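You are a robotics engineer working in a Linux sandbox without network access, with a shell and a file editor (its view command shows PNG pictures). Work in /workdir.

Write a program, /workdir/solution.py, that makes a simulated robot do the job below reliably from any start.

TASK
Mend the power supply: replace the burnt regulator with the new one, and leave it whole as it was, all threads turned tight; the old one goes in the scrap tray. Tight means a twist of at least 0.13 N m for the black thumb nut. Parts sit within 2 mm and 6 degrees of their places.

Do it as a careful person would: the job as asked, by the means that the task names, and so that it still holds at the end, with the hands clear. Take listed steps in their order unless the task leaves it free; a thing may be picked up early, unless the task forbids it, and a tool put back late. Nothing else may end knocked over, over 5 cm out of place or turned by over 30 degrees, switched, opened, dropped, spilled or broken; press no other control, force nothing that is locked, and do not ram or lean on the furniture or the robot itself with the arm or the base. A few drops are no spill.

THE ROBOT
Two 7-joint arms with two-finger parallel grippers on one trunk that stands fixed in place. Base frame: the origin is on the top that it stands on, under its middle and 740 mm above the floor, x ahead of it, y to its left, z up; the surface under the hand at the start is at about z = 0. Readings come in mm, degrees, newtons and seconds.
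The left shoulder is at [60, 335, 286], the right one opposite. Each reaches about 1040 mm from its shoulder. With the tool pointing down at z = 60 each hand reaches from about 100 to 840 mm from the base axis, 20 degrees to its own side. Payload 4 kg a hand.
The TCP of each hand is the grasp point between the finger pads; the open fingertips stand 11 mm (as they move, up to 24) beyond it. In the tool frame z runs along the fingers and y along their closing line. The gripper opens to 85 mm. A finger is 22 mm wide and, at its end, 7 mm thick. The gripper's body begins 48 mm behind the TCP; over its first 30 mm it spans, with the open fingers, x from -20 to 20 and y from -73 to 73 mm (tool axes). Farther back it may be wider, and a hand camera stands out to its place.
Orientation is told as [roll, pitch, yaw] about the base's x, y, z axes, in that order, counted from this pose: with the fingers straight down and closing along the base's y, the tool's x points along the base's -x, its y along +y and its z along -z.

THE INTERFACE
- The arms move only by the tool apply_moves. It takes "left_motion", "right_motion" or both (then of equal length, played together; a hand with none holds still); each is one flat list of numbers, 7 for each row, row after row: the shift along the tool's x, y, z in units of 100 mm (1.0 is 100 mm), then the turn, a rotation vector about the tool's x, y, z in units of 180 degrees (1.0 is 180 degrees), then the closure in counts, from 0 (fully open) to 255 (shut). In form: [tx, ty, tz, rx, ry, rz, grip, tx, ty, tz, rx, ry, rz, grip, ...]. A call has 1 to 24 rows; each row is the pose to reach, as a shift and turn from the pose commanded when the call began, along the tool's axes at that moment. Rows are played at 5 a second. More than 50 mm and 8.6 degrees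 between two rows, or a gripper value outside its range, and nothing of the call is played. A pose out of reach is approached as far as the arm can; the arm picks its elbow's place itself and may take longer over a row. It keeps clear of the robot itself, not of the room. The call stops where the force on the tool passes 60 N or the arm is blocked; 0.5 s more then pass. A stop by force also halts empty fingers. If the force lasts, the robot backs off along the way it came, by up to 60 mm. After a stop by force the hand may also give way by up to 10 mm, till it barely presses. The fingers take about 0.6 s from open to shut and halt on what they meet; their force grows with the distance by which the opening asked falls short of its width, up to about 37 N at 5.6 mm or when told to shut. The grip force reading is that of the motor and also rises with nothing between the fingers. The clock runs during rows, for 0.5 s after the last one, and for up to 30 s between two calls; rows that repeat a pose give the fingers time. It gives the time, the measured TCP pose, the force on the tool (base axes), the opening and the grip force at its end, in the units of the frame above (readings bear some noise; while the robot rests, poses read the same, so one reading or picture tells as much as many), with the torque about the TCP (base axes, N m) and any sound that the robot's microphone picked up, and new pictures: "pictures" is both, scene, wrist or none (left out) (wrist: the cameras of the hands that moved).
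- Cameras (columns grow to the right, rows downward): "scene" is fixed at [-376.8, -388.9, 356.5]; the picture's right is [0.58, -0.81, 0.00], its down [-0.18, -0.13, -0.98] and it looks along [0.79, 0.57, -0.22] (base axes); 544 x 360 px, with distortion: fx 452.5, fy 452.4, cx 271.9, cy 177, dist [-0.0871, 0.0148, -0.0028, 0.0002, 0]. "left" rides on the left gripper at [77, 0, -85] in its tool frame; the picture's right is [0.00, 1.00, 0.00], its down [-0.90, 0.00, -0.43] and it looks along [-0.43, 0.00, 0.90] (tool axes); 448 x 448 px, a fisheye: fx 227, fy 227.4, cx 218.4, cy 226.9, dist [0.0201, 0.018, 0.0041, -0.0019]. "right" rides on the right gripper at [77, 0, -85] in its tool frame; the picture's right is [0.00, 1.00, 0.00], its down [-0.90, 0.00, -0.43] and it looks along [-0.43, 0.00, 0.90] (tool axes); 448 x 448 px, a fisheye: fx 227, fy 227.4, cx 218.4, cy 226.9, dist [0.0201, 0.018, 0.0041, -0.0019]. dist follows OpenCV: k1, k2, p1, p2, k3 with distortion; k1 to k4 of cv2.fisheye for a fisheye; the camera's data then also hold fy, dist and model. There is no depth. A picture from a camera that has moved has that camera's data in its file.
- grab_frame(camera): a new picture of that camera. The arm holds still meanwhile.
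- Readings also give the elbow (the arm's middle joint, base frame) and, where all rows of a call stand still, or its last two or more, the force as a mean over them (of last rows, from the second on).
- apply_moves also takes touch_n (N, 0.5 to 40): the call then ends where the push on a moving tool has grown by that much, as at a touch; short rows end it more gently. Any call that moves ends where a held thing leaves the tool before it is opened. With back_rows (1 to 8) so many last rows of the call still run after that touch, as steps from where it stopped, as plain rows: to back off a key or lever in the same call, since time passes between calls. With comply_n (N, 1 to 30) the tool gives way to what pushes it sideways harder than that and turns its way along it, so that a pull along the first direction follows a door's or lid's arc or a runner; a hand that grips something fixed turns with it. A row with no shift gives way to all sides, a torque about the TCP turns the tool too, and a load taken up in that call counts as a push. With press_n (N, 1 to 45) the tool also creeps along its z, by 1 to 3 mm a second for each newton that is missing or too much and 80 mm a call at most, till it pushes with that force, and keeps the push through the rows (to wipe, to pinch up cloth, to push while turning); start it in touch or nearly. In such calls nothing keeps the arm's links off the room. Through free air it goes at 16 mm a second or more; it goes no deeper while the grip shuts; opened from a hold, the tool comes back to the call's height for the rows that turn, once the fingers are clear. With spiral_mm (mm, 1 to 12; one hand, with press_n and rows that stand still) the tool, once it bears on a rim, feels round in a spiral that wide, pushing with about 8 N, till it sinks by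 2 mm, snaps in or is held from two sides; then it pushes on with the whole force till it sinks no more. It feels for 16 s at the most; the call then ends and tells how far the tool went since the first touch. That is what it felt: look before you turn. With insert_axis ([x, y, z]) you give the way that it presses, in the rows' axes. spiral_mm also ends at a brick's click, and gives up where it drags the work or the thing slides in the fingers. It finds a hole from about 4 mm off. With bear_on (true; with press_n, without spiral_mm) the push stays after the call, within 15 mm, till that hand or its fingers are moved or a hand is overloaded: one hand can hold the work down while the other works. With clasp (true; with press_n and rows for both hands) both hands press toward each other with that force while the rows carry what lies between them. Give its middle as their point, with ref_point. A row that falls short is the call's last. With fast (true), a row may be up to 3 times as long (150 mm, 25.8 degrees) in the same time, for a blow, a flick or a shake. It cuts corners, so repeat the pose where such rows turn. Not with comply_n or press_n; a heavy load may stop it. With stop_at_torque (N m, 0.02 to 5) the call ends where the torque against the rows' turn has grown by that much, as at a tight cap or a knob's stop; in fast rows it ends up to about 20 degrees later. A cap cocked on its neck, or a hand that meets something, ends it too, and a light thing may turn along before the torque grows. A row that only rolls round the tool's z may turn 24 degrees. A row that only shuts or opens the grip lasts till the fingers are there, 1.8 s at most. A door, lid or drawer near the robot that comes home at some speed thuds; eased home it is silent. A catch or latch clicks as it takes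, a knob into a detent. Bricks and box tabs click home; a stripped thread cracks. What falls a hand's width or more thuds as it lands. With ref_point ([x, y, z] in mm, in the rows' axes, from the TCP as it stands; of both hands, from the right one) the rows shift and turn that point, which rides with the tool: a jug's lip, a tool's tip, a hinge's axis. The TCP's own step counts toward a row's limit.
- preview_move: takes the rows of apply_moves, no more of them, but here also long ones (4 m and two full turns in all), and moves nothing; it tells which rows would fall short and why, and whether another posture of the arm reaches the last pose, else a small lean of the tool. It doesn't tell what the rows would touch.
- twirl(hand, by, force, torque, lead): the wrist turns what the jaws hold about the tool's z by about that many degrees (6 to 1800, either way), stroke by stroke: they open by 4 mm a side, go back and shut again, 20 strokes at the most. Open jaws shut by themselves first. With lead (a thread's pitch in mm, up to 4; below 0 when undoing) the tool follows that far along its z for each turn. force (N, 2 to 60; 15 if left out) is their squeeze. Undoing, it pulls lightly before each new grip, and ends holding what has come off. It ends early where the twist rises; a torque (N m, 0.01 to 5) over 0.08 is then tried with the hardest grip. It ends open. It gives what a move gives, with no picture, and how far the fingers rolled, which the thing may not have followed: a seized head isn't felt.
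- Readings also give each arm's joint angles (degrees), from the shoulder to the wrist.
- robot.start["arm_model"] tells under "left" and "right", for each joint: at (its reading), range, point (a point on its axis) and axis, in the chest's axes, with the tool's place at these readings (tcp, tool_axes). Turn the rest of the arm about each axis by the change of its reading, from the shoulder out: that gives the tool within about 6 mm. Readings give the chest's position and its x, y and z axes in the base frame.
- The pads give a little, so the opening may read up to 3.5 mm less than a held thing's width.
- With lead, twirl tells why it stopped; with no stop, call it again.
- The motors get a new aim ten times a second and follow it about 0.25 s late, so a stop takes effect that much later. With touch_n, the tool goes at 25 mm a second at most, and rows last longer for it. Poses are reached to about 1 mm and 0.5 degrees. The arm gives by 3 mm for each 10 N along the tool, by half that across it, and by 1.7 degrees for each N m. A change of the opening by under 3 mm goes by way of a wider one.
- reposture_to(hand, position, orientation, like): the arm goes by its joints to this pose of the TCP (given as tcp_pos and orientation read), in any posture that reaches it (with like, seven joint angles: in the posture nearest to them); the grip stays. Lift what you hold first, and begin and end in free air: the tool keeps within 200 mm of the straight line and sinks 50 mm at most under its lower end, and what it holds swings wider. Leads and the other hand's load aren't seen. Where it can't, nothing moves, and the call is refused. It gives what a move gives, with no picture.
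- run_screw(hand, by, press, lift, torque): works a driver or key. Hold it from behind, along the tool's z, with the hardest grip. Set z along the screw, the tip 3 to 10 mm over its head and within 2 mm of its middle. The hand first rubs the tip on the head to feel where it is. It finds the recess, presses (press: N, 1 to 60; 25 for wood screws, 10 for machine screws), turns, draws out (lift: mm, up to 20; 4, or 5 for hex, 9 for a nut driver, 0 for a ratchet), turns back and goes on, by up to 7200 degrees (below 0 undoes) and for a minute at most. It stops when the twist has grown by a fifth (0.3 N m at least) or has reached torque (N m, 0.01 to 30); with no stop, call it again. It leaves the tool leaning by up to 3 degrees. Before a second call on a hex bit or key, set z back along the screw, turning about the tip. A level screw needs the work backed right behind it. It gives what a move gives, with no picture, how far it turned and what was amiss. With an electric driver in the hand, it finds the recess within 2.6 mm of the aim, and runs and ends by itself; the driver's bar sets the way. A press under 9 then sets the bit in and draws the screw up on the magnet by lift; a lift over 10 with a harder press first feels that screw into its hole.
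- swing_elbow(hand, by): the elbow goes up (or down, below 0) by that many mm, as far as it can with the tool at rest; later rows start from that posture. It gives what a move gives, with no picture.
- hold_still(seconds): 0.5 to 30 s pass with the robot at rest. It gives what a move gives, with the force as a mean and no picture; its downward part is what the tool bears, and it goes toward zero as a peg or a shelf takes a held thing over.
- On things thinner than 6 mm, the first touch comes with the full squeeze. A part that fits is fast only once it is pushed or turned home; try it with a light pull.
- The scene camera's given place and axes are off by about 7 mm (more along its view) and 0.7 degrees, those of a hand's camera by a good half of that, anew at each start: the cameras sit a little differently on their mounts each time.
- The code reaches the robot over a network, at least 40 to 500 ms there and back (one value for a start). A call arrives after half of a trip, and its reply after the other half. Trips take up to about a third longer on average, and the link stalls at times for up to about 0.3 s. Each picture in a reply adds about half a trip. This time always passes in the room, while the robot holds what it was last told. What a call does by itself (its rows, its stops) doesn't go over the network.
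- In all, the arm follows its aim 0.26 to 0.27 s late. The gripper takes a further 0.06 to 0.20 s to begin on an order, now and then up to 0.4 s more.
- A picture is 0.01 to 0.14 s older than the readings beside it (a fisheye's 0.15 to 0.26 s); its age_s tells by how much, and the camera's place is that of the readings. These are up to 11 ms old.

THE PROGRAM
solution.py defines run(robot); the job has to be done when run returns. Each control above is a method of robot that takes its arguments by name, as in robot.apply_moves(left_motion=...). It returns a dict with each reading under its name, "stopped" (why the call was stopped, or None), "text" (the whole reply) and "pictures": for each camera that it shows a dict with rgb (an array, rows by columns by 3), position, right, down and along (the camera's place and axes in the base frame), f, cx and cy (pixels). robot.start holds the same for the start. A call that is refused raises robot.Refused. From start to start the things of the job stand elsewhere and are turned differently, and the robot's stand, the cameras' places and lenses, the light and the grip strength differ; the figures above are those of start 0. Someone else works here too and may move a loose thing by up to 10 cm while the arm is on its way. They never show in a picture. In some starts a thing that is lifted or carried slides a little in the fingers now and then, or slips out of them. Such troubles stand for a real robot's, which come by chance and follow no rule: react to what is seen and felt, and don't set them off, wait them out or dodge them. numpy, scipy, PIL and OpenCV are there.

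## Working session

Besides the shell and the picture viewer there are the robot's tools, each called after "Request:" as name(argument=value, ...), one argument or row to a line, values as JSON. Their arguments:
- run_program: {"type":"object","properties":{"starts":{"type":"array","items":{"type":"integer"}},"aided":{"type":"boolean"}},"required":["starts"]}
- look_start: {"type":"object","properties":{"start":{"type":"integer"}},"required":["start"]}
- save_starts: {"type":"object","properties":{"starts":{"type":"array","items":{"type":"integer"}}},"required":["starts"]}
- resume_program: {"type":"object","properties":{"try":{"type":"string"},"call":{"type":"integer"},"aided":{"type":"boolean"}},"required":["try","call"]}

Start 0 reads:
t: 0.0
left_tcp_pos: [468.1, 515.1, 325.3]
left_orientation: [0.0, 0.0, 0.0]
left_ft_force: [-0.2, -0.4, -0.3]
left_torque: [0.02, -0.02, 0.02]
left_finger_gap: 85.4
left_finger_force: 0.0
left_joint angles: [4.6, 21.9, 43.7, 81.0, -15.0, 83.0, -141.1]
left_elbow: [219.2, 320.3, 674.0]
right_tcp_pos: [375.4, -23.8, 286.1]
right_orientation: [0.0, 0.0, 0.0]
right_ft_force: [0.3, 0.0, -0.4]
right_torque: [0.01, 0.01, 0.0]
right_finger_gap: 85.2
right_finger_force: 0.0
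right_joint angles: [41.9, 19.2, -3.0, 87.0, 1.0, 73.8, 135.0]
right_elbow: [164.7, -242.4, 683.3]
chest position: [-0.0, -0.2, 285.8]
chest axes: [[1.0, -0.0002, 0.0], [0.0002, 1.0, 0.0], [0.0, 0.0, 1.0]]
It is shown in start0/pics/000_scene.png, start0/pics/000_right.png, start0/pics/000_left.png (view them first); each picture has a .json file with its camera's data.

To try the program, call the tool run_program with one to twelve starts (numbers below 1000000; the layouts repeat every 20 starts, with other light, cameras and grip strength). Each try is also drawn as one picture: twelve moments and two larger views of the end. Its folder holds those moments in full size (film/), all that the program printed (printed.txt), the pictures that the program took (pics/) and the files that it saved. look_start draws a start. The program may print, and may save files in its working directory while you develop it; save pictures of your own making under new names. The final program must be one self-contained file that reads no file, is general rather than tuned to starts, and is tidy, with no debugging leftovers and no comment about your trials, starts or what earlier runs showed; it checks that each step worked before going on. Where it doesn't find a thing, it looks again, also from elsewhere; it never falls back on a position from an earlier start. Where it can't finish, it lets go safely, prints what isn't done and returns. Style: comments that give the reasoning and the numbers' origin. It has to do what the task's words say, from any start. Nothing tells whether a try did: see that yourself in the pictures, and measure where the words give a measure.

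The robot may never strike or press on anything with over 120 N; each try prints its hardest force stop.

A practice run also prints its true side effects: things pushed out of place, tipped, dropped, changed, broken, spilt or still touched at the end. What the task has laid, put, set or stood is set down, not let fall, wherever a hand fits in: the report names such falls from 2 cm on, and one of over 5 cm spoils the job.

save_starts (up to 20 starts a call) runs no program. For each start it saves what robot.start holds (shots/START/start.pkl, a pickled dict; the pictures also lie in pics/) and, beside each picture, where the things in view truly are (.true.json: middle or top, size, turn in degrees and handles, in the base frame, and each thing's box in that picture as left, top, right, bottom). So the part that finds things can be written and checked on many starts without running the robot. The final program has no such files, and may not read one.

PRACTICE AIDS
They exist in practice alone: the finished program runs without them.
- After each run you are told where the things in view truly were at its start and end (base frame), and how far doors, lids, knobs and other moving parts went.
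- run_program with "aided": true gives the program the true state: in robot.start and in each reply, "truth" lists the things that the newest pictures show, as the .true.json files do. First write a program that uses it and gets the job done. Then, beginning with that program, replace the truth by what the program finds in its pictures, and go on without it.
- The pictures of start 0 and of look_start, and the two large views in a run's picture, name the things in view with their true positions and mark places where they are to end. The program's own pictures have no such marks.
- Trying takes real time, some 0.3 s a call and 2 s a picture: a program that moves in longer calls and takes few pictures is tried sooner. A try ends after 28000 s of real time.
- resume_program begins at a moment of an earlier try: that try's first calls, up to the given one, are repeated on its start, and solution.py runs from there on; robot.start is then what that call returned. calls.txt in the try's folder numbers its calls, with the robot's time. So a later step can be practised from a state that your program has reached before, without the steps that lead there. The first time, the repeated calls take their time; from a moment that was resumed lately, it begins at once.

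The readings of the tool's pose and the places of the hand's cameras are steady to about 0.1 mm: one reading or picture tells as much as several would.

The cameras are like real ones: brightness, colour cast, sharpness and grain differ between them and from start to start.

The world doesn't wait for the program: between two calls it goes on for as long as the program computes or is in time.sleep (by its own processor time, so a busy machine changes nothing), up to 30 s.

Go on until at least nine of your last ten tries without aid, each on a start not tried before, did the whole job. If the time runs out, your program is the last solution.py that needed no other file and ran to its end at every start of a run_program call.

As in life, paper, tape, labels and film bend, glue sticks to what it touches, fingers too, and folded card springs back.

```bash
cd /workdir; ls -laR . | head -50; cat start0/pics/*.json; nproc; free -g; python3 -c "import cv2, numpy, scipy; print(cv2.__version__, numpy.__version__, scipy.__version__)"
```

```text
.:
total 16
drwxr-xr-x  4 agent agent 4096 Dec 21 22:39 .
drwxr-xr-x 22 root  root  4096 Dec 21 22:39 ..
drwxr-xr-x  2 agent agent 4096 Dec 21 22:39 pics
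drwxr-xr-x  3 agent agent 4096 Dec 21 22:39 start0

./pics:
total 8
drwxr-xr-x 2 agent agent 4096 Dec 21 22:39 .
drwxr-xr-x 4 agent agent 4096 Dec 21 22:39 ..

./start0:
total 12
drwxr-xr-x 3 agent agent 4096 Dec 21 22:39 .
drwxr-xr-x 4 agent agent 4096 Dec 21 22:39 ..
drwxr-xr-x 2 agent agent 4096 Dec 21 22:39 pics

./start0/pics:
total 776
drwxr-xr-x 2 agent agent   4096 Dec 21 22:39 .
drwxr-xr-x 3 agent agent   4096 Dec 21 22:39 ..
-rw-r--r-- 1 agent agent    266 Jan  1  1970 000_left.json
-rw-r--r-- 1 agent agent 250127 Jan  1  1970 000_left.png
-rw-r--r-- 1 agent agent    265 Jan  1  1970 000_right.json
-rw-r--r-- 1 agent agent 261969 Jan  1  1970 000_right.png
-rw-r--r-- 1 agent agent    275 Jan  1  1970 000_scene.json
-rw-r--r-- 1 agent agent 257609 Jan  1  1970 000_scene.png
{"position": [391.4, 515.0, 410.0], "right": [0.0002, 1.0, 0.0011], "down": [0.9026, -0.0007, 0.4303], "along": [0.4303, 0.001, -0.9026], "f": 227.0, "cx": 218.4, "cy": 226.9, "fy": 227.4, "dist": [0.0201, 0.018, 0.0041, -0.0019], "model": "fisheye", "age_s": 0.192}{"position": [299.2, -24.2, 372.1], "right": [-0.0, 1.0, 0.0002], "down": [0.9027, -0.0001, 0.4302], "along": [0.4302, 0.0003, -0.9027], "f": 227.0, "cx": 218.4, "cy": 226.9, "fy": 227.4, "dist": [0.0201, 0.018, 0.0041, -0.0019], "model": "fisheye", "age_s": 0.199}{"position": [-376.8, -388.9, 356.5], "right": [0.5818, -0.8134, 0.0], "down": [-0.179, -0.1281, -0.9755], "along": [0.7934, 0.5675, -0.2201], "f": 452.5, "cx": 271.9, "cy": 177.0, "fy": 452.4, "dist": [-0.0871, 0.0148, -0.0028, 0.0002, 0], "model": "radial", "age_s": 0.028}2
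               total        used        free      shared  buff/cache   available
Mem:               3           0           3           0           0           3
Swap:              0           0           0
4.12.0 2.3.5 1.16.1
```

View /workdir/start0/pics/000_scene.png

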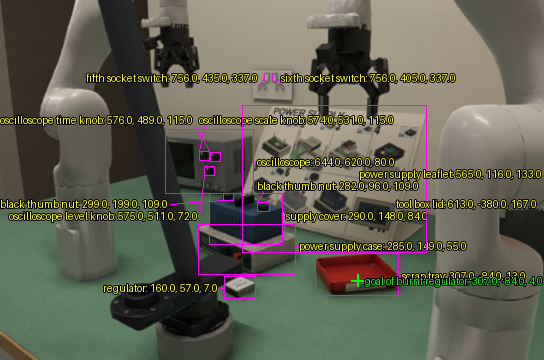

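View /workdir/start0/pics/000_right.png

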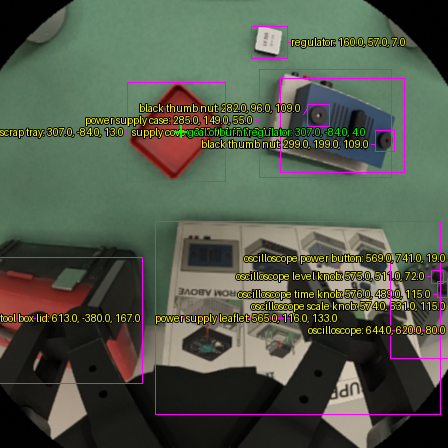

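View /workdir/start0/pics/000_left.png

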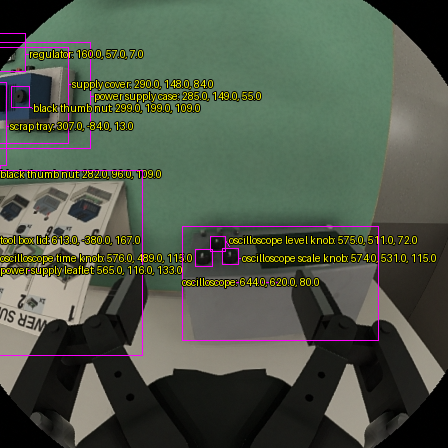

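Request:
save_starts(
  starts=[0,1,2,3,4,5,6,7,8,9,10,11,12,13,14,15,16,17,18,19],
)

```text
shots/0: start.pkl, pics/000_scene.true.json, pics/000_right.true.json, pics/000_left.true.json
shots/1: start.pkl, pics/000_scene.true.json, pics/000_right.true.json, pics/000_left.true.json
shots/2: start.pkl, pics/000_scene.true.json, pics/000_right.true.json, pics/000_left.true.json
shots/3: start.pkl, pics/000_scene.true.json, pics/000_right.true.json, pics/000_left.true.json
shots/4: start.pkl, pics/000_scene.true.json, pics/000_right.true.json, pics/000_left.true.json
shots/5: start.pkl, pics/000_scene.true.json, pics/000_right.true.json, pics/000_left.true.json
shots/6: start.pkl, pics/000_scene.true.json, pics/000_right.true.json, pics/000_left.true.json
shots/7: start.pkl, pics/000_scene.true.json, pics/000_right.true.json, pics/000_left.true.json
shots/8: start.pkl, pics/000_scene.true.json, pics/000_right.true.json, pics/000_left.true.json
shots/9: start.pkl, pics/000_scene.true.json, pics/000_right.true.json, pics/000_left.true.json
shots/10: start.pkl, pics/000_scene.true.json, pics/000_right.true.json, pics/000_left.true.json
shots/11: start.pkl, pics/000_scene.true.json, pics/000_right.true.json, pics/000_left.true.json
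shots/12: start.pkl, pics/000_scene.true.json, pics/000_right.true.json, pics/000_left.true.json
shots/13: start.pkl, pics/000_scene.true.json, pics/000_right.true.json, pics/000_left.true.json
shots/14: start.pkl, pics/000_scene.true.json, pics/000_right.true.json, pics/000_left.true.json
shots/15: start.pkl, pics/000_scene.true.json, pics/000_right.true.json, pics/000_left.true.json
shots/16: start.pkl, pics/000_scene.true.json, pics/000_right.true.json, pics/000_left.true.json
shots/17: start.pkl, pics/000_scene.true.json, pics/000_right.true.json, pics/000_left.true.json
shots/18: start.pkl, pics/000_scene.true.json, pics/000_right.true.json, pics/000_left.true.json
shots/19: start.pkl, pics/000_scene.true.json, pics/000_right.true.json, pics/000_left.true.json
```

Request:
look_start(
  start=1,
)

```text
t: 0.0
left_tcp_pos: [419.7, 512.1, 327.1]
left_orientation: [0.0, 0.0, 0.0]
left_ft_force: [0.1, 0.2, 0.7]
left_torque: [0.0, -0.02, -0.01]
left_finger_gap: 85.2
left_finger_force: 0.0
left_joint angles: [-6.2, 13.3, 26.9, 88.7, -6.1, 79.5, -146.4]
left_elbow: [155.6, 346.4, 697.2]
right_tcp_pos: [375.7, 23.5, 293.4]
right_orientation: [0.0, 0.0, 0.0]
right_ft_force: [-0.4, 0.1, 0.5]
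right_torque: [-0.01, 0.01, 0.03]
right_finger_gap: 84.9
right_finger_force: 0.0
right_joint angles: [48.1, 23.4, 0.0, 79.3, 0.0, 77.3, 131.9]
right_elbow: [177.2, -207.9, 670.8]
chest position: [-0.1, 0.3, 286.0]
chest axes: [[1.0, -0.0002, 0.0], [0.0002, 1.0, 0.0], [0.0, 0.0, 1.0]]
pictures: runs/002_start1/pics/000_scene.png, runs/002_start1/pics/000_right.png, runs/002_start1/pics/000_left.png
```

```bash
cd /workdir; ls shots/0 shots/0/pics; cat shots/0/pics/000_right.true.json; echo; cat shots/0/pics/000_scene.true.json; python3 -c "
import pickle
d=pickle.load(open('shots/0/start.pkl','rb'))
for k,v in d.items():
    if k!='pictures': print(k, v)
print({k:{a:(b if a!='rgb' else b.shape) for a,b in v.items()} for k,v in d['pictures'].items()})
"
```

```text
shots/0:
pics
start.pkl

shots/0/pics:
000_left.json
000_left.png
000_left.true.json
000_right.json
000_right.png
000_right.true.json
000_scene.json
000_scene.png
000_scene.true.json
{"time_s": 0.0, "things": [{"name": "power supply case", "centre": [285.0, 149.0, 55.0], "size": [172.0, 124.0, 110.0], "yaw": -100.0, "tilt": 0, "foot_top_z": [0.0, 110.0], "box": [259, 69, 391, 177]}, {"name": "regulator", "centre": [160.0, 57.0, 7.0], "size": [40.0, 36.0, 14.0], "yaw": 171.0, "tilt": 0, "foot_top_z": [0.0, 14.0], "box": [251, 26, 287, 58]}, {"name": "supply cover", "centre": [290.0, 148.0, 84.0], "size": [132.0, 76.0, 72.0], "yaw": -100.0, "tilt": 0, "foot_top_z": [48.0, 120.0], "box": [280, 78, 404, 172]}, {"name": "black thumb nut", "centre": [299.0, 199.0, 109.0], "size": [22.0, 22.0, 12.0], "yaw": -100.0, "tilt": 0, "foot_top_z": [103.0, 115.0], "box": [375, 130, 394, 151]}, {"name": "black thumb nut", "centre": [282.0, 96.0, 109.0], "size": [22.0, 22.0, 12.0], "yaw": -100.0, "tilt": 0, "foot_top_z": [103.0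, 115.0], "box": [307, 104, 329, 126]}, {"name": "scrap tray", "top": [307.0, -84.0, 4.0], "size": [114.0, 94.0], "yaw": -44.0}, {"name": "oscilloscope scale knob", "centre": [574.0, 531.0, 115.0], "handles": [[573.0, 531.0, 115.0]], "moves": "turns", "axis": [1.0, 0.05, 0.0], "pivot": [583.0, 532.0, 115.0], "now": 0.0, "shut_open": [0.0, 270.0], "box": [447, 278, 460, 294]}, {"name": "oscilloscope time knob", "centre": [576.0, 489.0, 115.0], "handles": [[575.0, 489.0, 115.0]], "moves": "turns", "axis": [1.0, 0.05, 0.0], "pivot": [585.0, 490.0, 115.0], "now": 0.0, "shut_open": [0.0, 270.0], "box": [437, 281, 450, 297]}, {"name": "oscilloscope level knob", "centre": [575.0, 511.0, 72.0], "handles": [[574.0, 511.0, 72.0]], "moves": "turns", "axis": [1.0, 0.05, 0.0], "pivot": [584.0, 511.0, 72.0], "now": 0.0, "shut_open": [0.0, 270.0], "box": [431, 270, 443, 283]}, {"name": "scrap tray", "centre": [307.0, -84.0, 13.0], "size": [120.0, 100.0, 26.0], "yaw": -44.0, "tilt": 0, "foot_top_z": [0.0, 26.0], "box": [127, 82, 225, 181]}, {"name": "fifth socket switch", "centre": [756.0, 435.0, 337.0], "handles": [[753.0, 435.0, 330.0]], "moves": "turns", "axis": [0.0, -1.0, 0.0], "pivot": [757.0, 435.0, 337.0], "now": -7.0, "shut_open": [-7.0, 7.0]}, {"name": "power supply leaflet", "centre": [565.0, 116.0, 133.0], "size": [420.0, 193.0, 265.0], "yaw": -93.0, "tilt": 0, "foot_top_z": [0.0, 265.0], "box": [155, 221, 440, 414]}, {"name": "sixth socket switch", "centre": [756.0, 405.0, 337.0], "handles": [[755.0, 405.0, 329.0]], "moves": "turns", "axis": [0.0, -1.0, 0.0], "pivot": [757.0, 405.0, 337.0], "now": 7.0, "shut_open": [-7.0, 7.0]}, {"name": "oscilloscope", "centre": [644.0, 620.0, 80.0], "size": [310.0, 160.0, 160.0], "yaw": -87.0, "tilt": 0, "foot_top_z": [0.0, 160.0], "box":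 [390, 253, 490, 358]}, {"name": "oscilloscope power button", "centre": [569.0, 741.0, 19.0], "handles": [[568.0, 741.0, 19.0]], "moves": "slides", "axis": [1.0, 0.05, 0.0], "now": -0.0, "shut_open": [0.0, 2.0], "box": [466, 255, 471, 259]}, {"name": "tool box lid", "centre": [613.0, -380.0, 167.0], "handles": [[507.0, -376.0, 131.0]], "moves": "turns", "axis": [0.04, 1.0, 0.0], "pivot": [720.0, -384.0, 125.0], "now": -0.0, "shut_open": [0.0, 105.0], "box": [-49, 257, 142, 383]}]}
{"time_s": 0.0, "things": [{"name": "power supply case", "centre": [285.0, 149.0, 55.0], "size": [172.0, 124.0, 110.0], "yaw": -100.0, "tilt": 0, "foot_top_z": [0.0, 110.0], "box": [198, 224, 295, 274]}, {"name": "regulator", "centre": [160.0, 57.0, 7.0], "size": [40.0, 36.0, 14.0], "yaw": 171.0, "tilt": 0, "foot_top_z": [0.0, 14.0], "box": [224, 276, 255, 298]}, {"name": "supply cover", "centre": [290.0, 148.0, 84.0], "size": [132.0, 76.0, 72.0], "yaw": -100.0, "tilt": 0, "foot_top_z": [48.0, 120.0], "box": [209, 193, 282, 244]}, {"name": "black thumb nut", "centre": [299.0, 199.0, 109.0], "size": [22.0, 22.0, 12.0], "yaw": -100.0, "tilt": 0, "foot_top_z": [103.0, 115.0], "box": [223, 193, 233, 200]}, {"name": "black thumb nut", "centre": [282.0, 96.0, 109.0], "size": [22.0, 22.0, 12.0], "yaw": -100.0, "tilt": 0, "foot_top_z": [103.0, 115.0], "box": [257, 202, 269, 211]}, {"name": "scrap tray", "top": [307.0, -84.0, 4.0], "size": [114.0, 94.0], "yaw": -44.0}, {"name": "oscilloscope scale knob", "centre": [574.0, 531.0, 115.0], "handles": [[573.0, 531.0, 115.0]], "moves": "turns", "axis": [1.0, 0.05, 0.0], "pivot": [583.0, 532.0, 115.0], "now": 0.0, "shut_open": [0.0, 270.0], "box": [199, 151, 209, 160]}, {"name": "oscilloscope time knob", "centre": [576.0, 489.0, 115.0], "handles": [[575.0, 489.0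, 115.0]], "moves": "turns", "axis": [1.0, 0.05, 0.0], "pivot": [585.0, 490.0, 115.0], "now": 0.0, "shut_open": [0.0, 270.0], "box": [210, 152, 220, 161]}, {"name": "oscilloscope level knob", "centre": [575.0, 511.0, 72.0], "handles": [[574.0, 511.0, 72.0]], "moves": "turns", "axis": [1.0, 0.05, 0.0], "pivot": [584.0, 511.0, 72.0], "now": 0.0, "shut_open": [0.0, 270.0], "box": [204, 166, 214, 175]}, {"name": "scrap tray", "centre": [307.0, -84.0, 13.0], "size": [120.0, 100.0, 26.0], "yaw": -44.0, "tilt": 0, "foot_top_z": [0.0, 26.0], "box": [315, 253, 398, 295]}, {"name": "fifth socket switch", "centre": [756.0, 435.0, 337.0], "handles": [[753.0, 435.0, 330.0]], "moves": "turns", "axis": [0.0, -1.0, 0.0], "pivot": [757.0, 435.0, 337.0], "now": -7.0, "shut_open": [-7.0, 7.0], "box": [264, 73, 269, 81]}, {"name": "power supply leaflet", "centre": [565.0, 116.0, 133.0], "size": [420.0, 193.0, 265.0], "yaw": -93.0, "tilt": 0, "foot_top_z": [0.0, 265.0], "box": [242, 105, 426, 252]}, {"name": "sixth socket switch", "centre": [756.0, 405.0, 337.0], "handles": [[755.0, 405.0, 329.0]], "moves": "turns", "axis": [0.0, -1.0, 0.0], "pivot": [757.0, 405.0, 337.0], "now": 7.0, "shut_open": [-7.0, 7.0], "box": [272, 73, 277, 81]}, {"name": "oscilloscope", "centre": [644.0, 620.0, 80.0], "size": [310.0, 160.0, 160.0], "yaw": -87.0, "tilt": 0, "foot_top_z": [0.0, 160.0], "box": [165, 129, 253, 193]}, {"name": "oscilloscope power button", "centre": [569.0, 741.0, 19.0], "handles": [[568.0, 741.0, 19.0]], "moves": "slides", "axis": [1.0, 0.05, 0.0], "now": -0.0, "shut_open": [0.0, 2.0]}, {"name": "tool box lid", "centre": [613.0, -380.0, 167.0], "handles": [[507.0, -376.0, 131.0]], "moves": "turns", "axis": [0.04, 1.0, 0.0], "pivot": [720.0, -384.0, 125.0], "now": -0.0, "shut_open": [0.0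, 105.0], "box": [543, 206, 557, 210]}]}stopped None
text t: 0.0
left_tcp_pos: [468.1, 515.1, 325.3]
left_orientation: [0.0, 0.0, 0.0]
left_ft_force: [-0.2, -0.4, -0.3]
left_torque: [0.02, -0.02, 0.02]
left_finger_gap: 85.4
left_finger_force: 0.0
left_joint angles: [4.6, 21.9, 43.7, 81.0, -15.0, 83.0, -141.1]
left_elbow: [219.2, 320.3, 674.0]
right_tcp_pos: [375.4, -23.8, 286.1]
right_orientation: [0.0, 0.0, 0.0]
right_ft_force: [0.3, 0.0, -0.4]
right_torque: [0.01, 0.01, 0.0]
right_finger_gap: 85.2
right_finger_force: 0.0
right_joint angles: [41.9, 19.2, -3.0, 87.0, 1.0, 73.8, 135.0]
right_elbow: [164.7, -242.4, 683.3]
chest position: [-0.0, -0.2, 285.8]
chest axes: [[1.0, -0.0002, 0.0], [0.0002, 1.0, 0.0], [0.0, 0.0, 1.0]]
t 0.0
left_tcp_pos [468.1, 515.1, 325.3]
left_orientation [0.0, 0.0, 0.0]
left_ft_force [-0.2, -0.4, -0.3]
left_torque [0.02, -0.02, 0.02]
left_finger_gap 85.4
left_finger_force 0.0
left_joint angles [4.6, 21.9, 43.7, 81.0, -15.0, 83.0, -141.1]
left_elbow [219.2, 320.3, 674.0]
right_tcp_pos [375.4, -23.8, 286.1]
right_orientation [0.0, 0.0, 0.0]
right_ft_force [0.3, 0.0, -0.4]
right_torque [0.01, 0.01, 0.0]
right_finger_gap 85.2
right_finger_force 0.0
right_joint angles [41.9, 19.2, -3.0, 87.0, 1.0, 73.8, 135.0]
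right_elbow [164.7, -242.4, 683.3]
chest position [-0.0, -0.2, 285.8]
chest axes [[1.0, -0.0002, 0.0], [0.0002, 1.0, 0.0], [0.0, 0.0, 1.0]]
arm_model {'left': {'at': [4.57, 21.92, 43.72, 81.0, -15.04, 83.0, -141.11], 'range': [[-175.0, 175.0], [-126.0, 126.0], [-175.0, 175.0], [2.0, 145.0], [-175.0, 175.0], [-117.0, 117.0], [-175.0, 175.0]], 'point': [[60.0, 330.0, -128.3], [60.4, 335.4, 0.0], [139.2, 335.5, 195.2], [221.2, 324.3, 388.7], [386.0, 449.2, 361.8], [467.9, 515.1, 348.9], [468.1, 515.1, 181.5]], 'axis': [[0.0, 0.0, -1.0], [0.0797, 0.9968, 0.0], [0.3721, -0.0297, 0.9277], [-0.5816, 0.7715, 0.258], [0.7727, 0.623, -0.1213], [-0.6276, 0.7785, 0.0005], [0.0001, 0.0007, -1.0]], 'slides': [False, False, False, False, False, False, False], 'tcp': [468.1, 515.2, 39.4], 'tool_axes': [[-1.0, 0.0002, -0.0001], [0.0002, 1.0, 0.0007], [0.0001, 0.0007, -1.0]]}, 'right': {'at': [41.86, 19.22, -2.97, 87.02, 1.02, 73.78, 135.04], 'range': [[-175.0, 175.0], [-126.0, 126.0], [-175.0, 175.0], [2.0, 145.0], [-175.0, 175.0], [-117.0, 117.0], [-175.0, 175.0]], 'point': [[60.0, -330.0, -128.3], [63.6, -334.0, 0.0], [119.4, -292.5, 198.7], [166.5, -241.8, 397.4], [303.7, -95.8, 339.4], [375.5, -23.8, 309.8], [375.4, -23.7, 142.3]], 'axis': [[0.0, 0.0, 1.0], [-0.6674, 0.7447, 0.0], [-0.2452, -0.2197, -0.9443], [-0.7029, 0.7111, 0.017], [-0.6795, -0.6784, 0.2792], [-0.7065, 0.7077, 0.0], [-0.0001, 0.0, 1.0]], 'slides': [False, False, False, False, False, False, False], 'tcp': [375.4, -23.7, 0.3], 'tool_axes': [[-1.0, 0.0001, -0.0001], [0.0001, 1.0, 0.0], [0.0001, 0.0, -1.0]]}}
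{'scene': {'position': array([-376.8, -388.9,  356.5]), 'right': array([ 0.5818, -0.8134,  0.    ]), 'down': array([-0.179 , -0.1281, -0.9755]), 'along': array([ 0.7934,  0.5675, -0.2201]), 'f': 452.5, 'cx': 271.9, 'cy': 177.0, 'fy': 452.4, 'dist': array([-0.0871,  0.0148, -0.0028,  0.0002,  0.    ]), 'model': 'radial', 'age_s': 0.028, 'rgb': (360, 544, 3)}, 'right': {'position': array([299.2, -24.2, 372.1]), 'right': array([-0.e+00,  1.e+00,  2.e-04]), 'down': array([ 9.027e-01, -1.000e-04,  4.302e-01]), 'along': array([ 4.302e-01,  3.000e-04, -9.027e-01]), 'f': 227.0, 'cx': 218.4, 'cy': 226.9, 'fy': 227.4, 'dist': array([ 0.0201,  0.018 ,  0.0041, -0.0019]), 'model': 'fisheye', 'age_s': 0.199, 'rgb': (448, 448, 3)}, 'left': {'position': array([391.4, 515. , 410. ]), 'right': array([2.0e-04, 1.0e+00, 1.1e-03]), 'down': array([ 9.026e-01, -7.000e-04,  4.303e-01]), 'along': array([ 0.4303,  0.001 , -0.9026]), 'f': 227.0, 'cx': 218.4, 'cy': 226.9, 'fy': 227.4, 'dist': array([ 0.0201,  0.018 ,  0.0041, -0.0019]), 'model': 'fisheye', 'age_s': 0.192, 'rgb': (448, 448, 3)}}
```

View /workdir/shots/0/pics/000_scene.png

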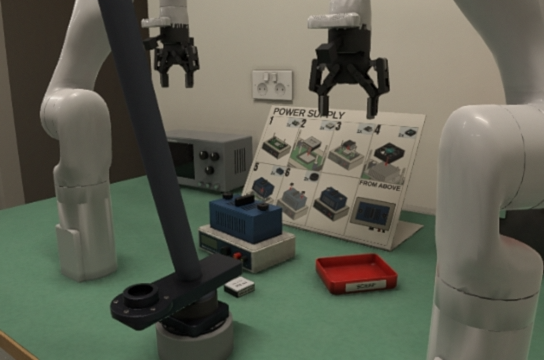

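View /workdir/shots/0/pics/000_right.png

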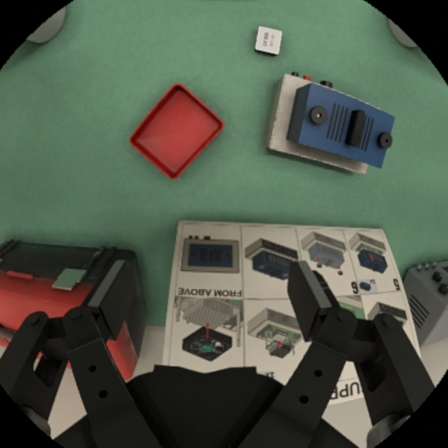

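```bash
cd /workdir; cat > survey.py <<'EOF'
import json, pickle, numpy as np, cv2
for s in range(20):
    d=pickle.load(open(f'shots/{s}/start.pkl','rb'))
    th={}
    for c in ('scene','right','left'):
        for t in json.load(open(f'shots/{s}/pics/000_{c}.true.json'))['things']:
            if 'size' in t and 'centre' in t:
                th[(t['name'],tuple(t['centre']))]=t
    print('START',s,'L',d['left_tcp_pos'],'R',d['right_tcp_pos'], d['left_orientation'], d['right_orientation'], 'chest', d['chest position'])
    for k,t in sorted(th.items()):
        print('   ',t['name'],t['centre'],t['size'],t['yaw'],t['foot_top_z'])
for cam in ('scene','right','left'):
    ims=[cv2.imread(f'shots/{s}/pics/000_{cam}.png') for s in range(20)]
    for part in range(2):
        sub=ims[part*10:(part+1)*10]+[np.zeros_like(ims[0])]*2
        m=np.vstack([np.hstack(sub[i*4:(i+1)*4]) for i in range(3)])
        cv2.imwrite(f'pics/m_{cam}_{part}.png',m)
EOF
python3 survey.py
```

```text
START 0 L [468.1, 515.1, 325.3] R [375.4, -23.8, 286.1] [0.0, 0.0, 0.0] [0.0, 0.0, 0.0] chest [-0.0, -0.2, 285.8]
    black thumb nut [282.0, 96.0, 109.0] [22.0, 22.0, 12.0] -100.0 [103.0, 115.0]
    black thumb nut [299.0, 199.0, 109.0] [22.0, 22.0, 12.0] -100.0 [103.0, 115.0]
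    oscilloscope [644.0, 620.0, 80.0] [310.0, 160.0, 160.0] -87.0 [0.0, 160.0]
    power supply case [285.0, 149.0, 55.0] [172.0, 124.0, 110.0] -100.0 [0.0, 110.0]
    power supply leaflet [565.0, 116.0, 133.0] [420.0, 193.0, 265.0] -93.0 [0.0, 265.0]
    regulator [160.0, 57.0, 7.0] [40.0, 36.0, 14.0] 171.0 [0.0, 14.0]
    scrap tray [307.0, -84.0, 13.0] [120.0, 100.0, 26.0] -44.0 [0.0, 26.0]
    supply cover [290.0, 148.0, 84.0] [132.0, 76.0, 72.0] -100.0 [48.0, 120.0]
START 1 L [419.7, 512.1, 327.1] R [375.7, 23.5, 293.4] [0.0, 0.0, 0.0] [0.0, 0.0, 0.0] chest [-0.1, 0.3, 286.0]
    black thumb nut [278.0, 181.0, 109.0] [22.0, 22.0, 12.0] -92.0 [103.0, 115.0]
    black thumb nut [282.0, 285.0, 109.0] [22.0, 22.0, 12.0] -92.0 [103.0, 115.0]
    oscilloscope [744.0, 620.0, 80.0] [310.0, 160.0, 160.0] -87.0 [0.0, 160.0]
    power supply case [274.0, 233.0, 55.0] [172.0, 124.0, 110.0] -92.0 [0.0, 110.0]
    power supply leaflet [537.0, 183.0, 133.0] [420.0, 193.0, 265.0] -88.0 [0.0, 265.0]
    regulator [354.0, 48.0, 7.0] [40.0, 36.0, 14.0] -39.0 [0.0, 14.0]
    scrap tray [434.0, -160.0, 13.0] [120.0, 100.0, 26.0] -90.0 [0.0, 26.0]
    supply cover [280.0, 233.0, 84.0] [132.0, 76.0, 72.0] -92.0 [48.0, 120.0]
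START 2 L [455.2, 599.1, 302.1] R [376.0, 8.7, 293.1] [0.0, 0.0, 0.0] [0.0, 0.0, 0.0] chest [0.1, 0.1, 285.8]
    black thumb nut [296.0, 266.0, 109.0] [22.0, 22.0, 12.0] -47.0 [103.0, 115.0]
    black thumb nut [367.0, 190.0, 109.0] [22.0, 22.0, 12.0] -47.0 [103.0, 115.0]
    oscilloscope [694.0, 720.0, 80.0] [310.0, 160.0, 160.0] -87.0 [0.0, 160.0]
    power supply case [327.0, 224.0, 55.0] [172.0, 124.0, 110.0] -47.0 [0.0, 110.0]
    power supply leaflet [647.0, 189.0, 133.0] [420.0, 193.0, 265.0] -90.0 [0.0, 265.0]
    regulator [281.0, -35.0, 7.0] [40.0, 36.0, 14.0] -12.0 [0.0, 14.0]
    scrap tray [384.0, -60.0, 13.0] [120.0, 100.0, 26.0] -90.0 [0.0, 26.0]
    supply cover [332.0, 228.0, 84.0] [132.0, 76.0, 72.0] -47.0 [48.0, 120.0]
START 3 L [356.9, 290.1, 377.8] R [375.7, -19.0, 363.6] [0.0, 0.0, 0.0] [0.0, 0.0, 0.0] chest [0.0, -0.2, 285.8]
    black thumb nut [215.0, 93.0, 109.0] [22.0, 22.0, 12.0] -119.0 [103.0, 115.0]
    black thumb nut [266.0, 184.0, 109.0] [22.0, 22.0, 12.0] -119.0 [103.0, 115.0]
    power supply case [235.0, 141.0, 55.0] [172.0, 124.0, 110.0] -119.0 [0.0, 110.0]
    power supply leaflet [625.0, 53.0, 133.0] [420.0, 193.0, 265.0] -88.0 [0.0, 265.0]
    regulator [264.0, -29.0, 7.0] [40.0, 36.0, 14.0] -117.0 [0.0, 14.0]
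    scrap tray [384.0, -160.0, 13.0] [120.0, 100.0, 26.0] -90.0 [0.0, 26.0]
    supply cover [241.0, 138.0, 84.0] [132.0, 76.0, 72.0] -119.0 [48.0, 120.0]
START 4 L [393.7, 551.8, 308.2] R [373.9, 43.2, 357.8] [0.0, 0.0, 0.0] [0.1, 0.0, -0.1] chest [0.1, -0.1, 285.8]
    black thumb nut [269.0, 183.0, 109.0] [22.0, 22.0, 12.0] -114.0 [103.0, 115.0]
    black thumb nut [311.0, 278.0, 109.0] [22.0, 22.0, 12.0] -114.0 [103.0, 115.0]
    oscilloscope [744.0, 570.0, 80.0] [310.0, 160.0, 160.0] -87.0 [0.0, 160.0]
    power supply case [284.0, 233.0, 55.0] [172.0, 124.0, 110.0] -114.0 [0.0, 110.0]
    power supply leaflet [577.0, 4.0, 133.0] [420.0, 193.0, 265.0] -91.0 [0.0, 265.0]
    regulator [194.0, -42.0, 7.0] [40.0, 36.0, 14.0] 133.0 [0.0, 14.0]
    scrap tray [352.0, 27.0, 13.0] [120.0, 100.0, 26.0] -170.0 [0.0, 26.0]
    supply cover [290.0, 230.0, 84.0] [132.0, 76.0, 72.0] -114.0 [48.0, 120.0]
START 5 L [410.4, 474.1, 272.0] R [376.3, 7.0, 357.4] [0.0, 0.0, 0.0] [0.0, 0.0, 0.0] chest [0.2, -0.1, 285.8]
    black thumb nut [438.0, 293.0, 109.0] [22.0, 22.0, 12.0] -76.0 [103.0, 115.0]
    black thumb nut [463.0, 192.0, 109.0] [22.0, 22.0, 12.0] -76.0 [103.0, 115.0]
    oscilloscope [744.0, 670.0, 80.0] [310.0, 160.0, 160.0] -87.0 [0.0, 160.0]
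    power supply case [445.0, 241.0, 55.0] [172.0, 124.0, 110.0] -76.0 [0.0, 110.0]
    power supply leaflet [684.0, 161.0, 133.0] [420.0, 193.0, 265.0] -82.0 [0.0, 265.0]
    regulator [279.0, -47.0, 7.0] [40.0, 36.0, 14.0] 174.0 [0.0, 14.0]
    scrap tray [413.0, -37.0, 13.0] [120.0, 100.0, 26.0] 170.0 [0.0, 26.0]
    supply cover [450.0, 243.0, 84.0] [132.0, 76.0, 72.0] -76.0 [48.0, 120.0]
START 6 L [412.7, 202.8, 318.4] R [362.1, -102.1, 349.3] [0.0, -0.1, 0.0] [0.0, 0.0, 0.0] chest [0.1, -0.1, 285.7]
    black thumb nut [181.0, 141.0, 109.0] [22.0, 22.0, 12.0] -66.0 [103.0, 115.0]
    black thumb nut [223.0, 46.0, 109.0] [22.0, 22.0, 12.0] -66.0 [103.0, 115.0]
    power supply case [196.0, 91.0, 55.0] [172.0, 124.0, 110.0] -66.0 [0.0, 110.0]
    power supply leaflet [589.0, 70.0, 133.0] [420.0, 193.0, 265.0] -96.0 [0.0, 265.0]
    regulator [394.0, -156.0, 7.0] [40.0, 36.0, 14.0] 104.0 [0.0, 14.0]
    scrap tray [434.0, -310.0, 13.0] [120.0, 100.0, 26.0] -90.0 [0.0, 26.0]
    supply cover [202.0, 94.0, 84.0] [132.0, 76.0, 72.0] -66.0 [48.0, 120.0]
START 7 L [420.0, 187.6, 282.3] R [434.6, -150.0, 362.3] [0.0, 0.0, 0.0] [0.0, 0.0, 0.0] chest [0.1, -0.0, 285.9]
    black thumb nut [251.0, 77.0, 109.0] [22.0, 22.0, 12.0] -69.0 [103.0, 115.0]
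    black thumb nut [289.0, -20.0, 109.0] [22.0, 22.0, 12.0] -69.0 [103.0, 115.0]
    power supply case [264.0, 27.0, 55.0] [172.0, 124.0, 110.0] -69.0 [0.0, 110.0]
    power supply leaflet [552.0, 47.0, 133.0] [420.0, 193.0, 265.0] -69.0 [0.0, 265.0]
    regulator [175.0, -150.0, 7.0] [40.0, 36.0, 14.0] 122.0 [0.0, 14.0]
    scrap tray [307.0, -163.0, 13.0] [120.0, 100.0, 26.0] -85.0 [0.0, 26.0]
    supply cover [270.0, 29.0, 84.0] [132.0, 76.0, 72.0] -69.0 [48.0, 120.0]
START 8 L [378.0, 261.8, 322.1] R [446.7, -109.0, 317.2] [0.0, 0.0, 0.0] [0.0, 0.0, 0.0] chest [-0.1, 0.0, 285.8]
    black thumb nut [391.0, 86.0, 109.0] [22.0, 22.0, 12.0] -95.0 [103.0, 115.0]
    black thumb nut [399.0, 189.0, 109.0] [22.0, 22.0, 12.0] -95.0 [103.0, 115.0]
    power supply case [389.0, 138.0, 55.0] [172.0, 124.0, 110.0] -95.0 [0.0, 110.0]
    power supply leaflet [683.0, 86.0, 133.0] [420.0, 193.0, 265.0] -80.0 [0.0, 265.0]
    regulator [383.0, -17.0, 7.0] [40.0, 36.0, 14.0] 103.0 [0.0, 14.0]
    scrap tray [303.0, -171.0, 13.0] [120.0, 100.0, 26.0] 164.0 [0.0, 26.0]
    supply cover [395.0, 137.0, 84.0] [132.0, 76.0, 72.0] -95.0 [48.0, 120.0]
START 9 L [445.0, 115.0, 270.8] R [422.1, -182.6, 361.7] [0.0, 0.0, 0.0] [0.1, -0.1, 0.0] chest [0.1, -0.1, 285.8]
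    black thumb nut [252.0, -61.0, 109.0] [22.0, 22.0, 12.0] 10.0 [103.0, 115.0]
    black thumb nut [354.0, -42.0, 109.0] [22.0, 22.0, 12.0] 10.0 [103.0, 115.0]
    power supply case [304.0, -57.0, 55.0] [172.0, 124.0, 110.0] 10.0 [0.0, 110.0]
    regulator [71.0, -80.0, 7.0] [40.0, 36.0, 14.0] -17.0 [0.0, 14.0]
    supply cover [303.0, -51.0, 84.0] [132.0, 76.0, 72.0] 10.0 [48.0, 120.0]
START 10 L [450.5, 602.6, 270.2] R [375.0, 30.6, 314.1] [0.0, 0.0, 0.0] [0.0, 0.0, 0.0] chest [-0.0, -0.2, 285.8]
    black thumb nut [126.0, 79.0, 109.0] [22.0, 22.0, 12.0] -105.0 [103.0, 115.0]
    black thumb nut [153.0, 179.0, 109.0] [22.0, 22.0, 12.0] -105.0 [103.0, 115.0]
    oscilloscope [644.0, 570.0, 80.0] [310.0, 160.0, 160.0] -87.0 [0.0, 160.0]
    power supply case [133.0, 130.0, 55.0] [172.0, 124.0, 110.0] -105.0 [0.0, 110.0]
    power supply leaflet [593.0, 49.0, 133.0] [420.0, 193.0, 265.0] -89.0 [0.0, 265.0]
    regulator [277.0, -248.0, 7.0] [40.0, 36.0, 14.0] -89.0 [0.0, 14.0]
    scrap tray [282.0, -105.0, 13.0] [120.0, 100.0, 26.0] 54.0 [0.0, 26.0]
    supply cover [139.0, 129.0, 84.0] [132.0, 76.0, 72.0] -105.0 [48.0, 120.0]
START 11 L [375.2, 502.2, 359.4] R [371.4, 62.0, 291.0] [0.0, 0.0, 0.0] [0.1, 0.0, -0.1] chest [-0.0, 0.1, 285.7]
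    black thumb nut [298.0, 255.0, 109.0] [22.0, 22.0, 12.0] -22.0 [103.0, 115.0]
    black thumb nut [395.0, 217.0, 109.0] [22.0, 22.0, 12.0] -22.0 [103.0, 115.0]
    power supply case [344.0, 230.0, 55.0] [172.0, 124.0, 110.0] -22.0 [0.0, 110.0]
    power supply leaflet [641.0, 122.0, 133.0] [420.0, 193.0, 265.0] -97.0 [0.0, 265.0]
    regulator [216.0, 52.0, 7.0] [40.0, 36.0, 14.0] -60.0 [0.0, 14.0]
    scrap tray [358.0, 3.0, 13.0] [120.0, 100.0, 26.0] 95.0 [0.0, 26.0]
    supply cover [346.0, 236.0, 84.0] [132.0, 76.0, 72.0] -22.0 [48.0, 120.0]
START 12 L [454.3, 70.2, 379.7] R [476.9, -411.8, 360.8] [0.0, 0.0, 0.0] [0.0, 0.0, 0.0] chest [-0.0, -0.1, 285.8]
    black thumb nut [247.0, -106.0, 109.0] [22.0, 22.0, 12.0] -118.0 [103.0, 115.0]
    black thumb nut [296.0, -14.0, 109.0] [22.0, 22.0, 12.0] -118.0 [103.0, 115.0]
    power supply case [266.0, -57.0, 55.0] [172.0, 124.0, 110.0] -118.0 [0.0, 110.0]
    power supply leaflet [561.0, 79.0, 133.0] [420.0, 193.0, 265.0] -81.0 [0.0, 265.0]
    regulator [257.0, 184.0, 7.0] [40.0, 36.0, 14.0] -124.0 [0.0, 14.0]
    scrap tray [334.0, -260.0, 13.0] [120.0, 100.0, 26.0] -90.0 [0.0, 26.0]
    supply cover [272.0, -60.0, 84.0] [132.0, 76.0, 72.0] -118.0 [48.0, 120.0]
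    tool box [614.0, -480.0, 62.0] [400.0, 208.0, 123.0] -92.0 [0.0, 123.0]
START 13 L [429.0, 457.0, 361.7] R [374.9, 31.6, 357.1] [0.0, 0.0, 0.0] [0.0, 0.0, 0.0] chest [-0.1, -0.0, 285.8]
    black thumb nut [266.0, 261.0, 109.0] [22.0, 22.0, 12.0] -86.0 [103.0, 115.0]
    black thumb nut [274.0, 157.0, 109.0] [22.0, 22.0, 12.0] -86.0 [103.0, 115.0]
    power supply case [264.0, 208.0, 55.0] [172.0, 124.0, 110.0] -86.0 [0.0, 110.0]
    power supply leaflet [660.0, 159.0, 133.0] [420.0, 193.0, 265.0] -90.0 [0.0, 265.0]
    regulator [444.0, 25.0, 7.0] [40.0, 36.0, 14.0] -70.0 [0.0, 14.0]
    scrap tray [413.0, 159.0, 13.0] [120.0, 100.0, 26.0] -86.0 [0.0, 26.0]
    supply cover [270.0, 209.0, 84.0] [132.0, 76.0, 72.0] -86.0 [48.0, 120.0]
START 14 L [541.4, 47.4, 286.7] R [488.3, -525.1, 286.5] [0.0, 0.0, 0.0] [0.0, 0.0, 0.0] chest [-0.0, -0.0, 285.8]
    black thumb nut [236.0, -125.0, 109.0] [22.0, 22.0, 12.0] -107.0 [103.0, 115.0]
    black thumb nut [265.0, -25.0, 109.0] [22.0, 22.0, 12.0] -107.0 [103.0, 115.0]
    power supply case [245.0, -73.0, 55.0] [172.0, 124.0, 110.0] -107.0 [0.0, 110.0]
    power supply leaflet [600.0, 69.0, 133.0] [420.0, 193.0, 265.0] -109.0 [0.0, 265.0]
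    regulator [112.0, -34.0, 7.0] [40.0, 36.0, 14.0] -154.0 [0.0, 14.0]
    scrap tray [384.0, -260.0, 13.0] [120.0, 100.0, 26.0] -90.0 [0.0, 26.0]
    supply cover [250.0, -75.0, 84.0] [132.0, 76.0, 72.0] -107.0 [48.0, 120.0]
    tool box [664.0, -480.0, 62.0] [400.0, 208.0, 123.0] -92.0 [0.0, 123.0]
START 15 L [380.2, 448.0, 354.0] R [376.2, -9.9, 345.0] [0.0, 0.0, 0.0] [0.0, 0.0, 0.0] chest [-0.0, -0.1, 286.0]
    black thumb nut [372.0, 186.0, 109.0] [22.0, 22.0, 12.0] -110.0 [103.0, 115.0]
    black thumb nut [407.0, 284.0, 109.0] [22.0, 22.0, 12.0] -110.0 [103.0, 115.0]
    power supply case [384.0, 237.0, 55.0] [172.0, 124.0, 110.0] -110.0 [0.0, 110.0]
    power supply leaflet [657.0, 145.0, 133.0] [420.0, 193.0, 265.0] -93.0 [0.0, 265.0]
    regulator [311.0, 10.0, 7.0] [40.0, 36.0, 14.0] -171.0 [0.0, 14.0]
    scrap tray [384.0, -110.0, 13.0] [120.0, 100.0, 26.0] -90.0 [0.0, 26.0]
    supply cover [389.0, 235.0, 84.0] [132.0, 76.0, 72.0] -110.0 [48.0, 120.0]
START 16 L [453.2, 551.7, 355.4] R [375.1, -27.6, 353.0] [0.0, 0.0, 0.0] [0.0, 0.0, 0.0] chest [-0.1, 0.0, 285.9]
    black thumb nut [315.0, 244.0, 109.0] [22.0, 22.0, 12.0] -79.0 [103.0, 115.0]
    black thumb nut [336.0, 142.0, 109.0] [22.0, 22.0, 12.0] -79.0 [103.0, 115.0]
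    oscilloscope [694.0, 670.0, 80.0] [310.0, 160.0, 160.0] -87.0 [0.0, 160.0]
    power supply case [320.0, 191.0, 55.0] [172.0, 124.0, 110.0] -79.0 [0.0, 110.0]
    power supply leaflet [651.0, 160.0, 133.0] [420.0, 193.0, 265.0] -90.0 [0.0, 265.0]
    regulator [119.0, 54.0, 7.0] [40.0, 36.0, 14.0] -97.0 [0.0, 14.0]
    scrap tray [384.0, -110.0, 13.0] [120.0, 100.0, 26.0] -90.0 [0.0, 26.0]
    supply cover [326.0, 193.0, 84.0] [132.0, 76.0, 72.0] -79.0 [48.0, 120.0]
START 17 L [469.3, 522.1, 342.2] R [375.4, 22.1, 325.5] [0.0, 0.0, 0.0] [0.0, 0.0, 0.0] chest [0.1, -0.0, 285.8]
    black thumb nut [183.0, 152.0, 109.0] [22.0, 22.0, 12.0] -162.0 [103.0, 115.0]
    black thumb nut [282.0, 184.0, 109.0] [22.0, 22.0, 12.0] -162.0 [103.0, 115.0]
    oscilloscope [744.0, 620.0, 80.0] [310.0, 160.0, 160.0] -87.0 [0.0, 160.0]
    power supply case [230.0, 174.0, 55.0] [172.0, 124.0, 110.0] -162.0 [0.0, 110.0]
    power supply leaflet [574.0, 172.0, 133.0] [420.0, 193.0, 265.0] -86.0 [0.0, 265.0]
    regulator [400.0, 36.0, 7.0] [40.0, 36.0, 14.0] -35.0 [0.0, 14.0]
    scrap tray [434.0, -160.0, 13.0] [120.0, 100.0, 26.0] -90.0 [0.0, 26.0]
    supply cover [232.0, 168.0, 84.0] [132.0, 76.0, 72.0] -162.0 [48.0, 120.0]
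START 18 L [477.2, 435.6, 306.5] R [366.6, -84.9, 334.3] [0.0, 0.0, 0.0] [0.0, 0.0, 0.0] chest [-0.0, -0.1, 285.8]
    black thumb nut [191.0, 52.0, 109.0] [22.0, 22.0, 12.0] -125.0 [103.0, 115.0]
    black thumb nut [251.0, 137.0, 109.0] [22.0, 22.0, 12.0] -125.0 [103.0, 115.0]
    oscilloscope [644.0, 620.0, 80.0] [310.0, 160.0, 160.0] -87.0 [0.0, 160.0]
    power supply case [216.0, 98.0, 55.0] [172.0, 124.0, 110.0] -125.0 [0.0, 110.0]
    power supply leaflet [565.0, 135.0, 133.0] [420.0, 193.0, 265.0] -100.0 [0.0, 265.0]
    regulator [117.0, -113.0, 7.0] [40.0, 36.0, 14.0] -24.0 [0.0, 14.0]
    scrap tray [267.0, -104.0, 13.0] [120.0, 100.0, 26.0] -90.0 [0.0, 26.0]
    supply cover [221.0, 95.0, 84.0] [132.0, 76.0, 72.0] -125.0 [48.0, 120.0]
START 19 L [424.7, 633.9, 332.5] R [371.5, 60.6, 325.8] [0.1, 0.0, 0.0] [0.0, 0.0, 0.0] chest [0.0, 0.1, 285.8]
    black thumb nut [239.0, 223.0, 109.0] [22.0, 22.0, 12.0] -141.0 [103.0, 115.0]
    black thumb nut [320.0, 288.0, 109.0] [22.0, 22.0, 12.0] -141.0 [103.0, 115.0]
    oscilloscope [744.0, 670.0, 80.0] [310.0, 160.0, 160.0] -87.0 [0.0, 160.0]
    power supply case [275.0, 260.0, 55.0] [172.0, 124.0, 110.0] -141.0 [0.0, 110.0]
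    power supply leaflet [591.0, 241.0, 133.0] [420.0, 193.0, 265.0] -89.0 [0.0, 265.0]
    regulator [416.0, 75.0, 7.0] [40.0, 36.0, 14.0] -11.0 [0.0, 14.0]
    scrap tray [265.0, -79.0, 13.0] [120.0, 100.0, 26.0] -79.0 [0.0, 26.0]
    supply cover [279.0, 255.0, 84.0] [132.0, 76.0, 72.0] -141.0 [48.0, 120.0]
```

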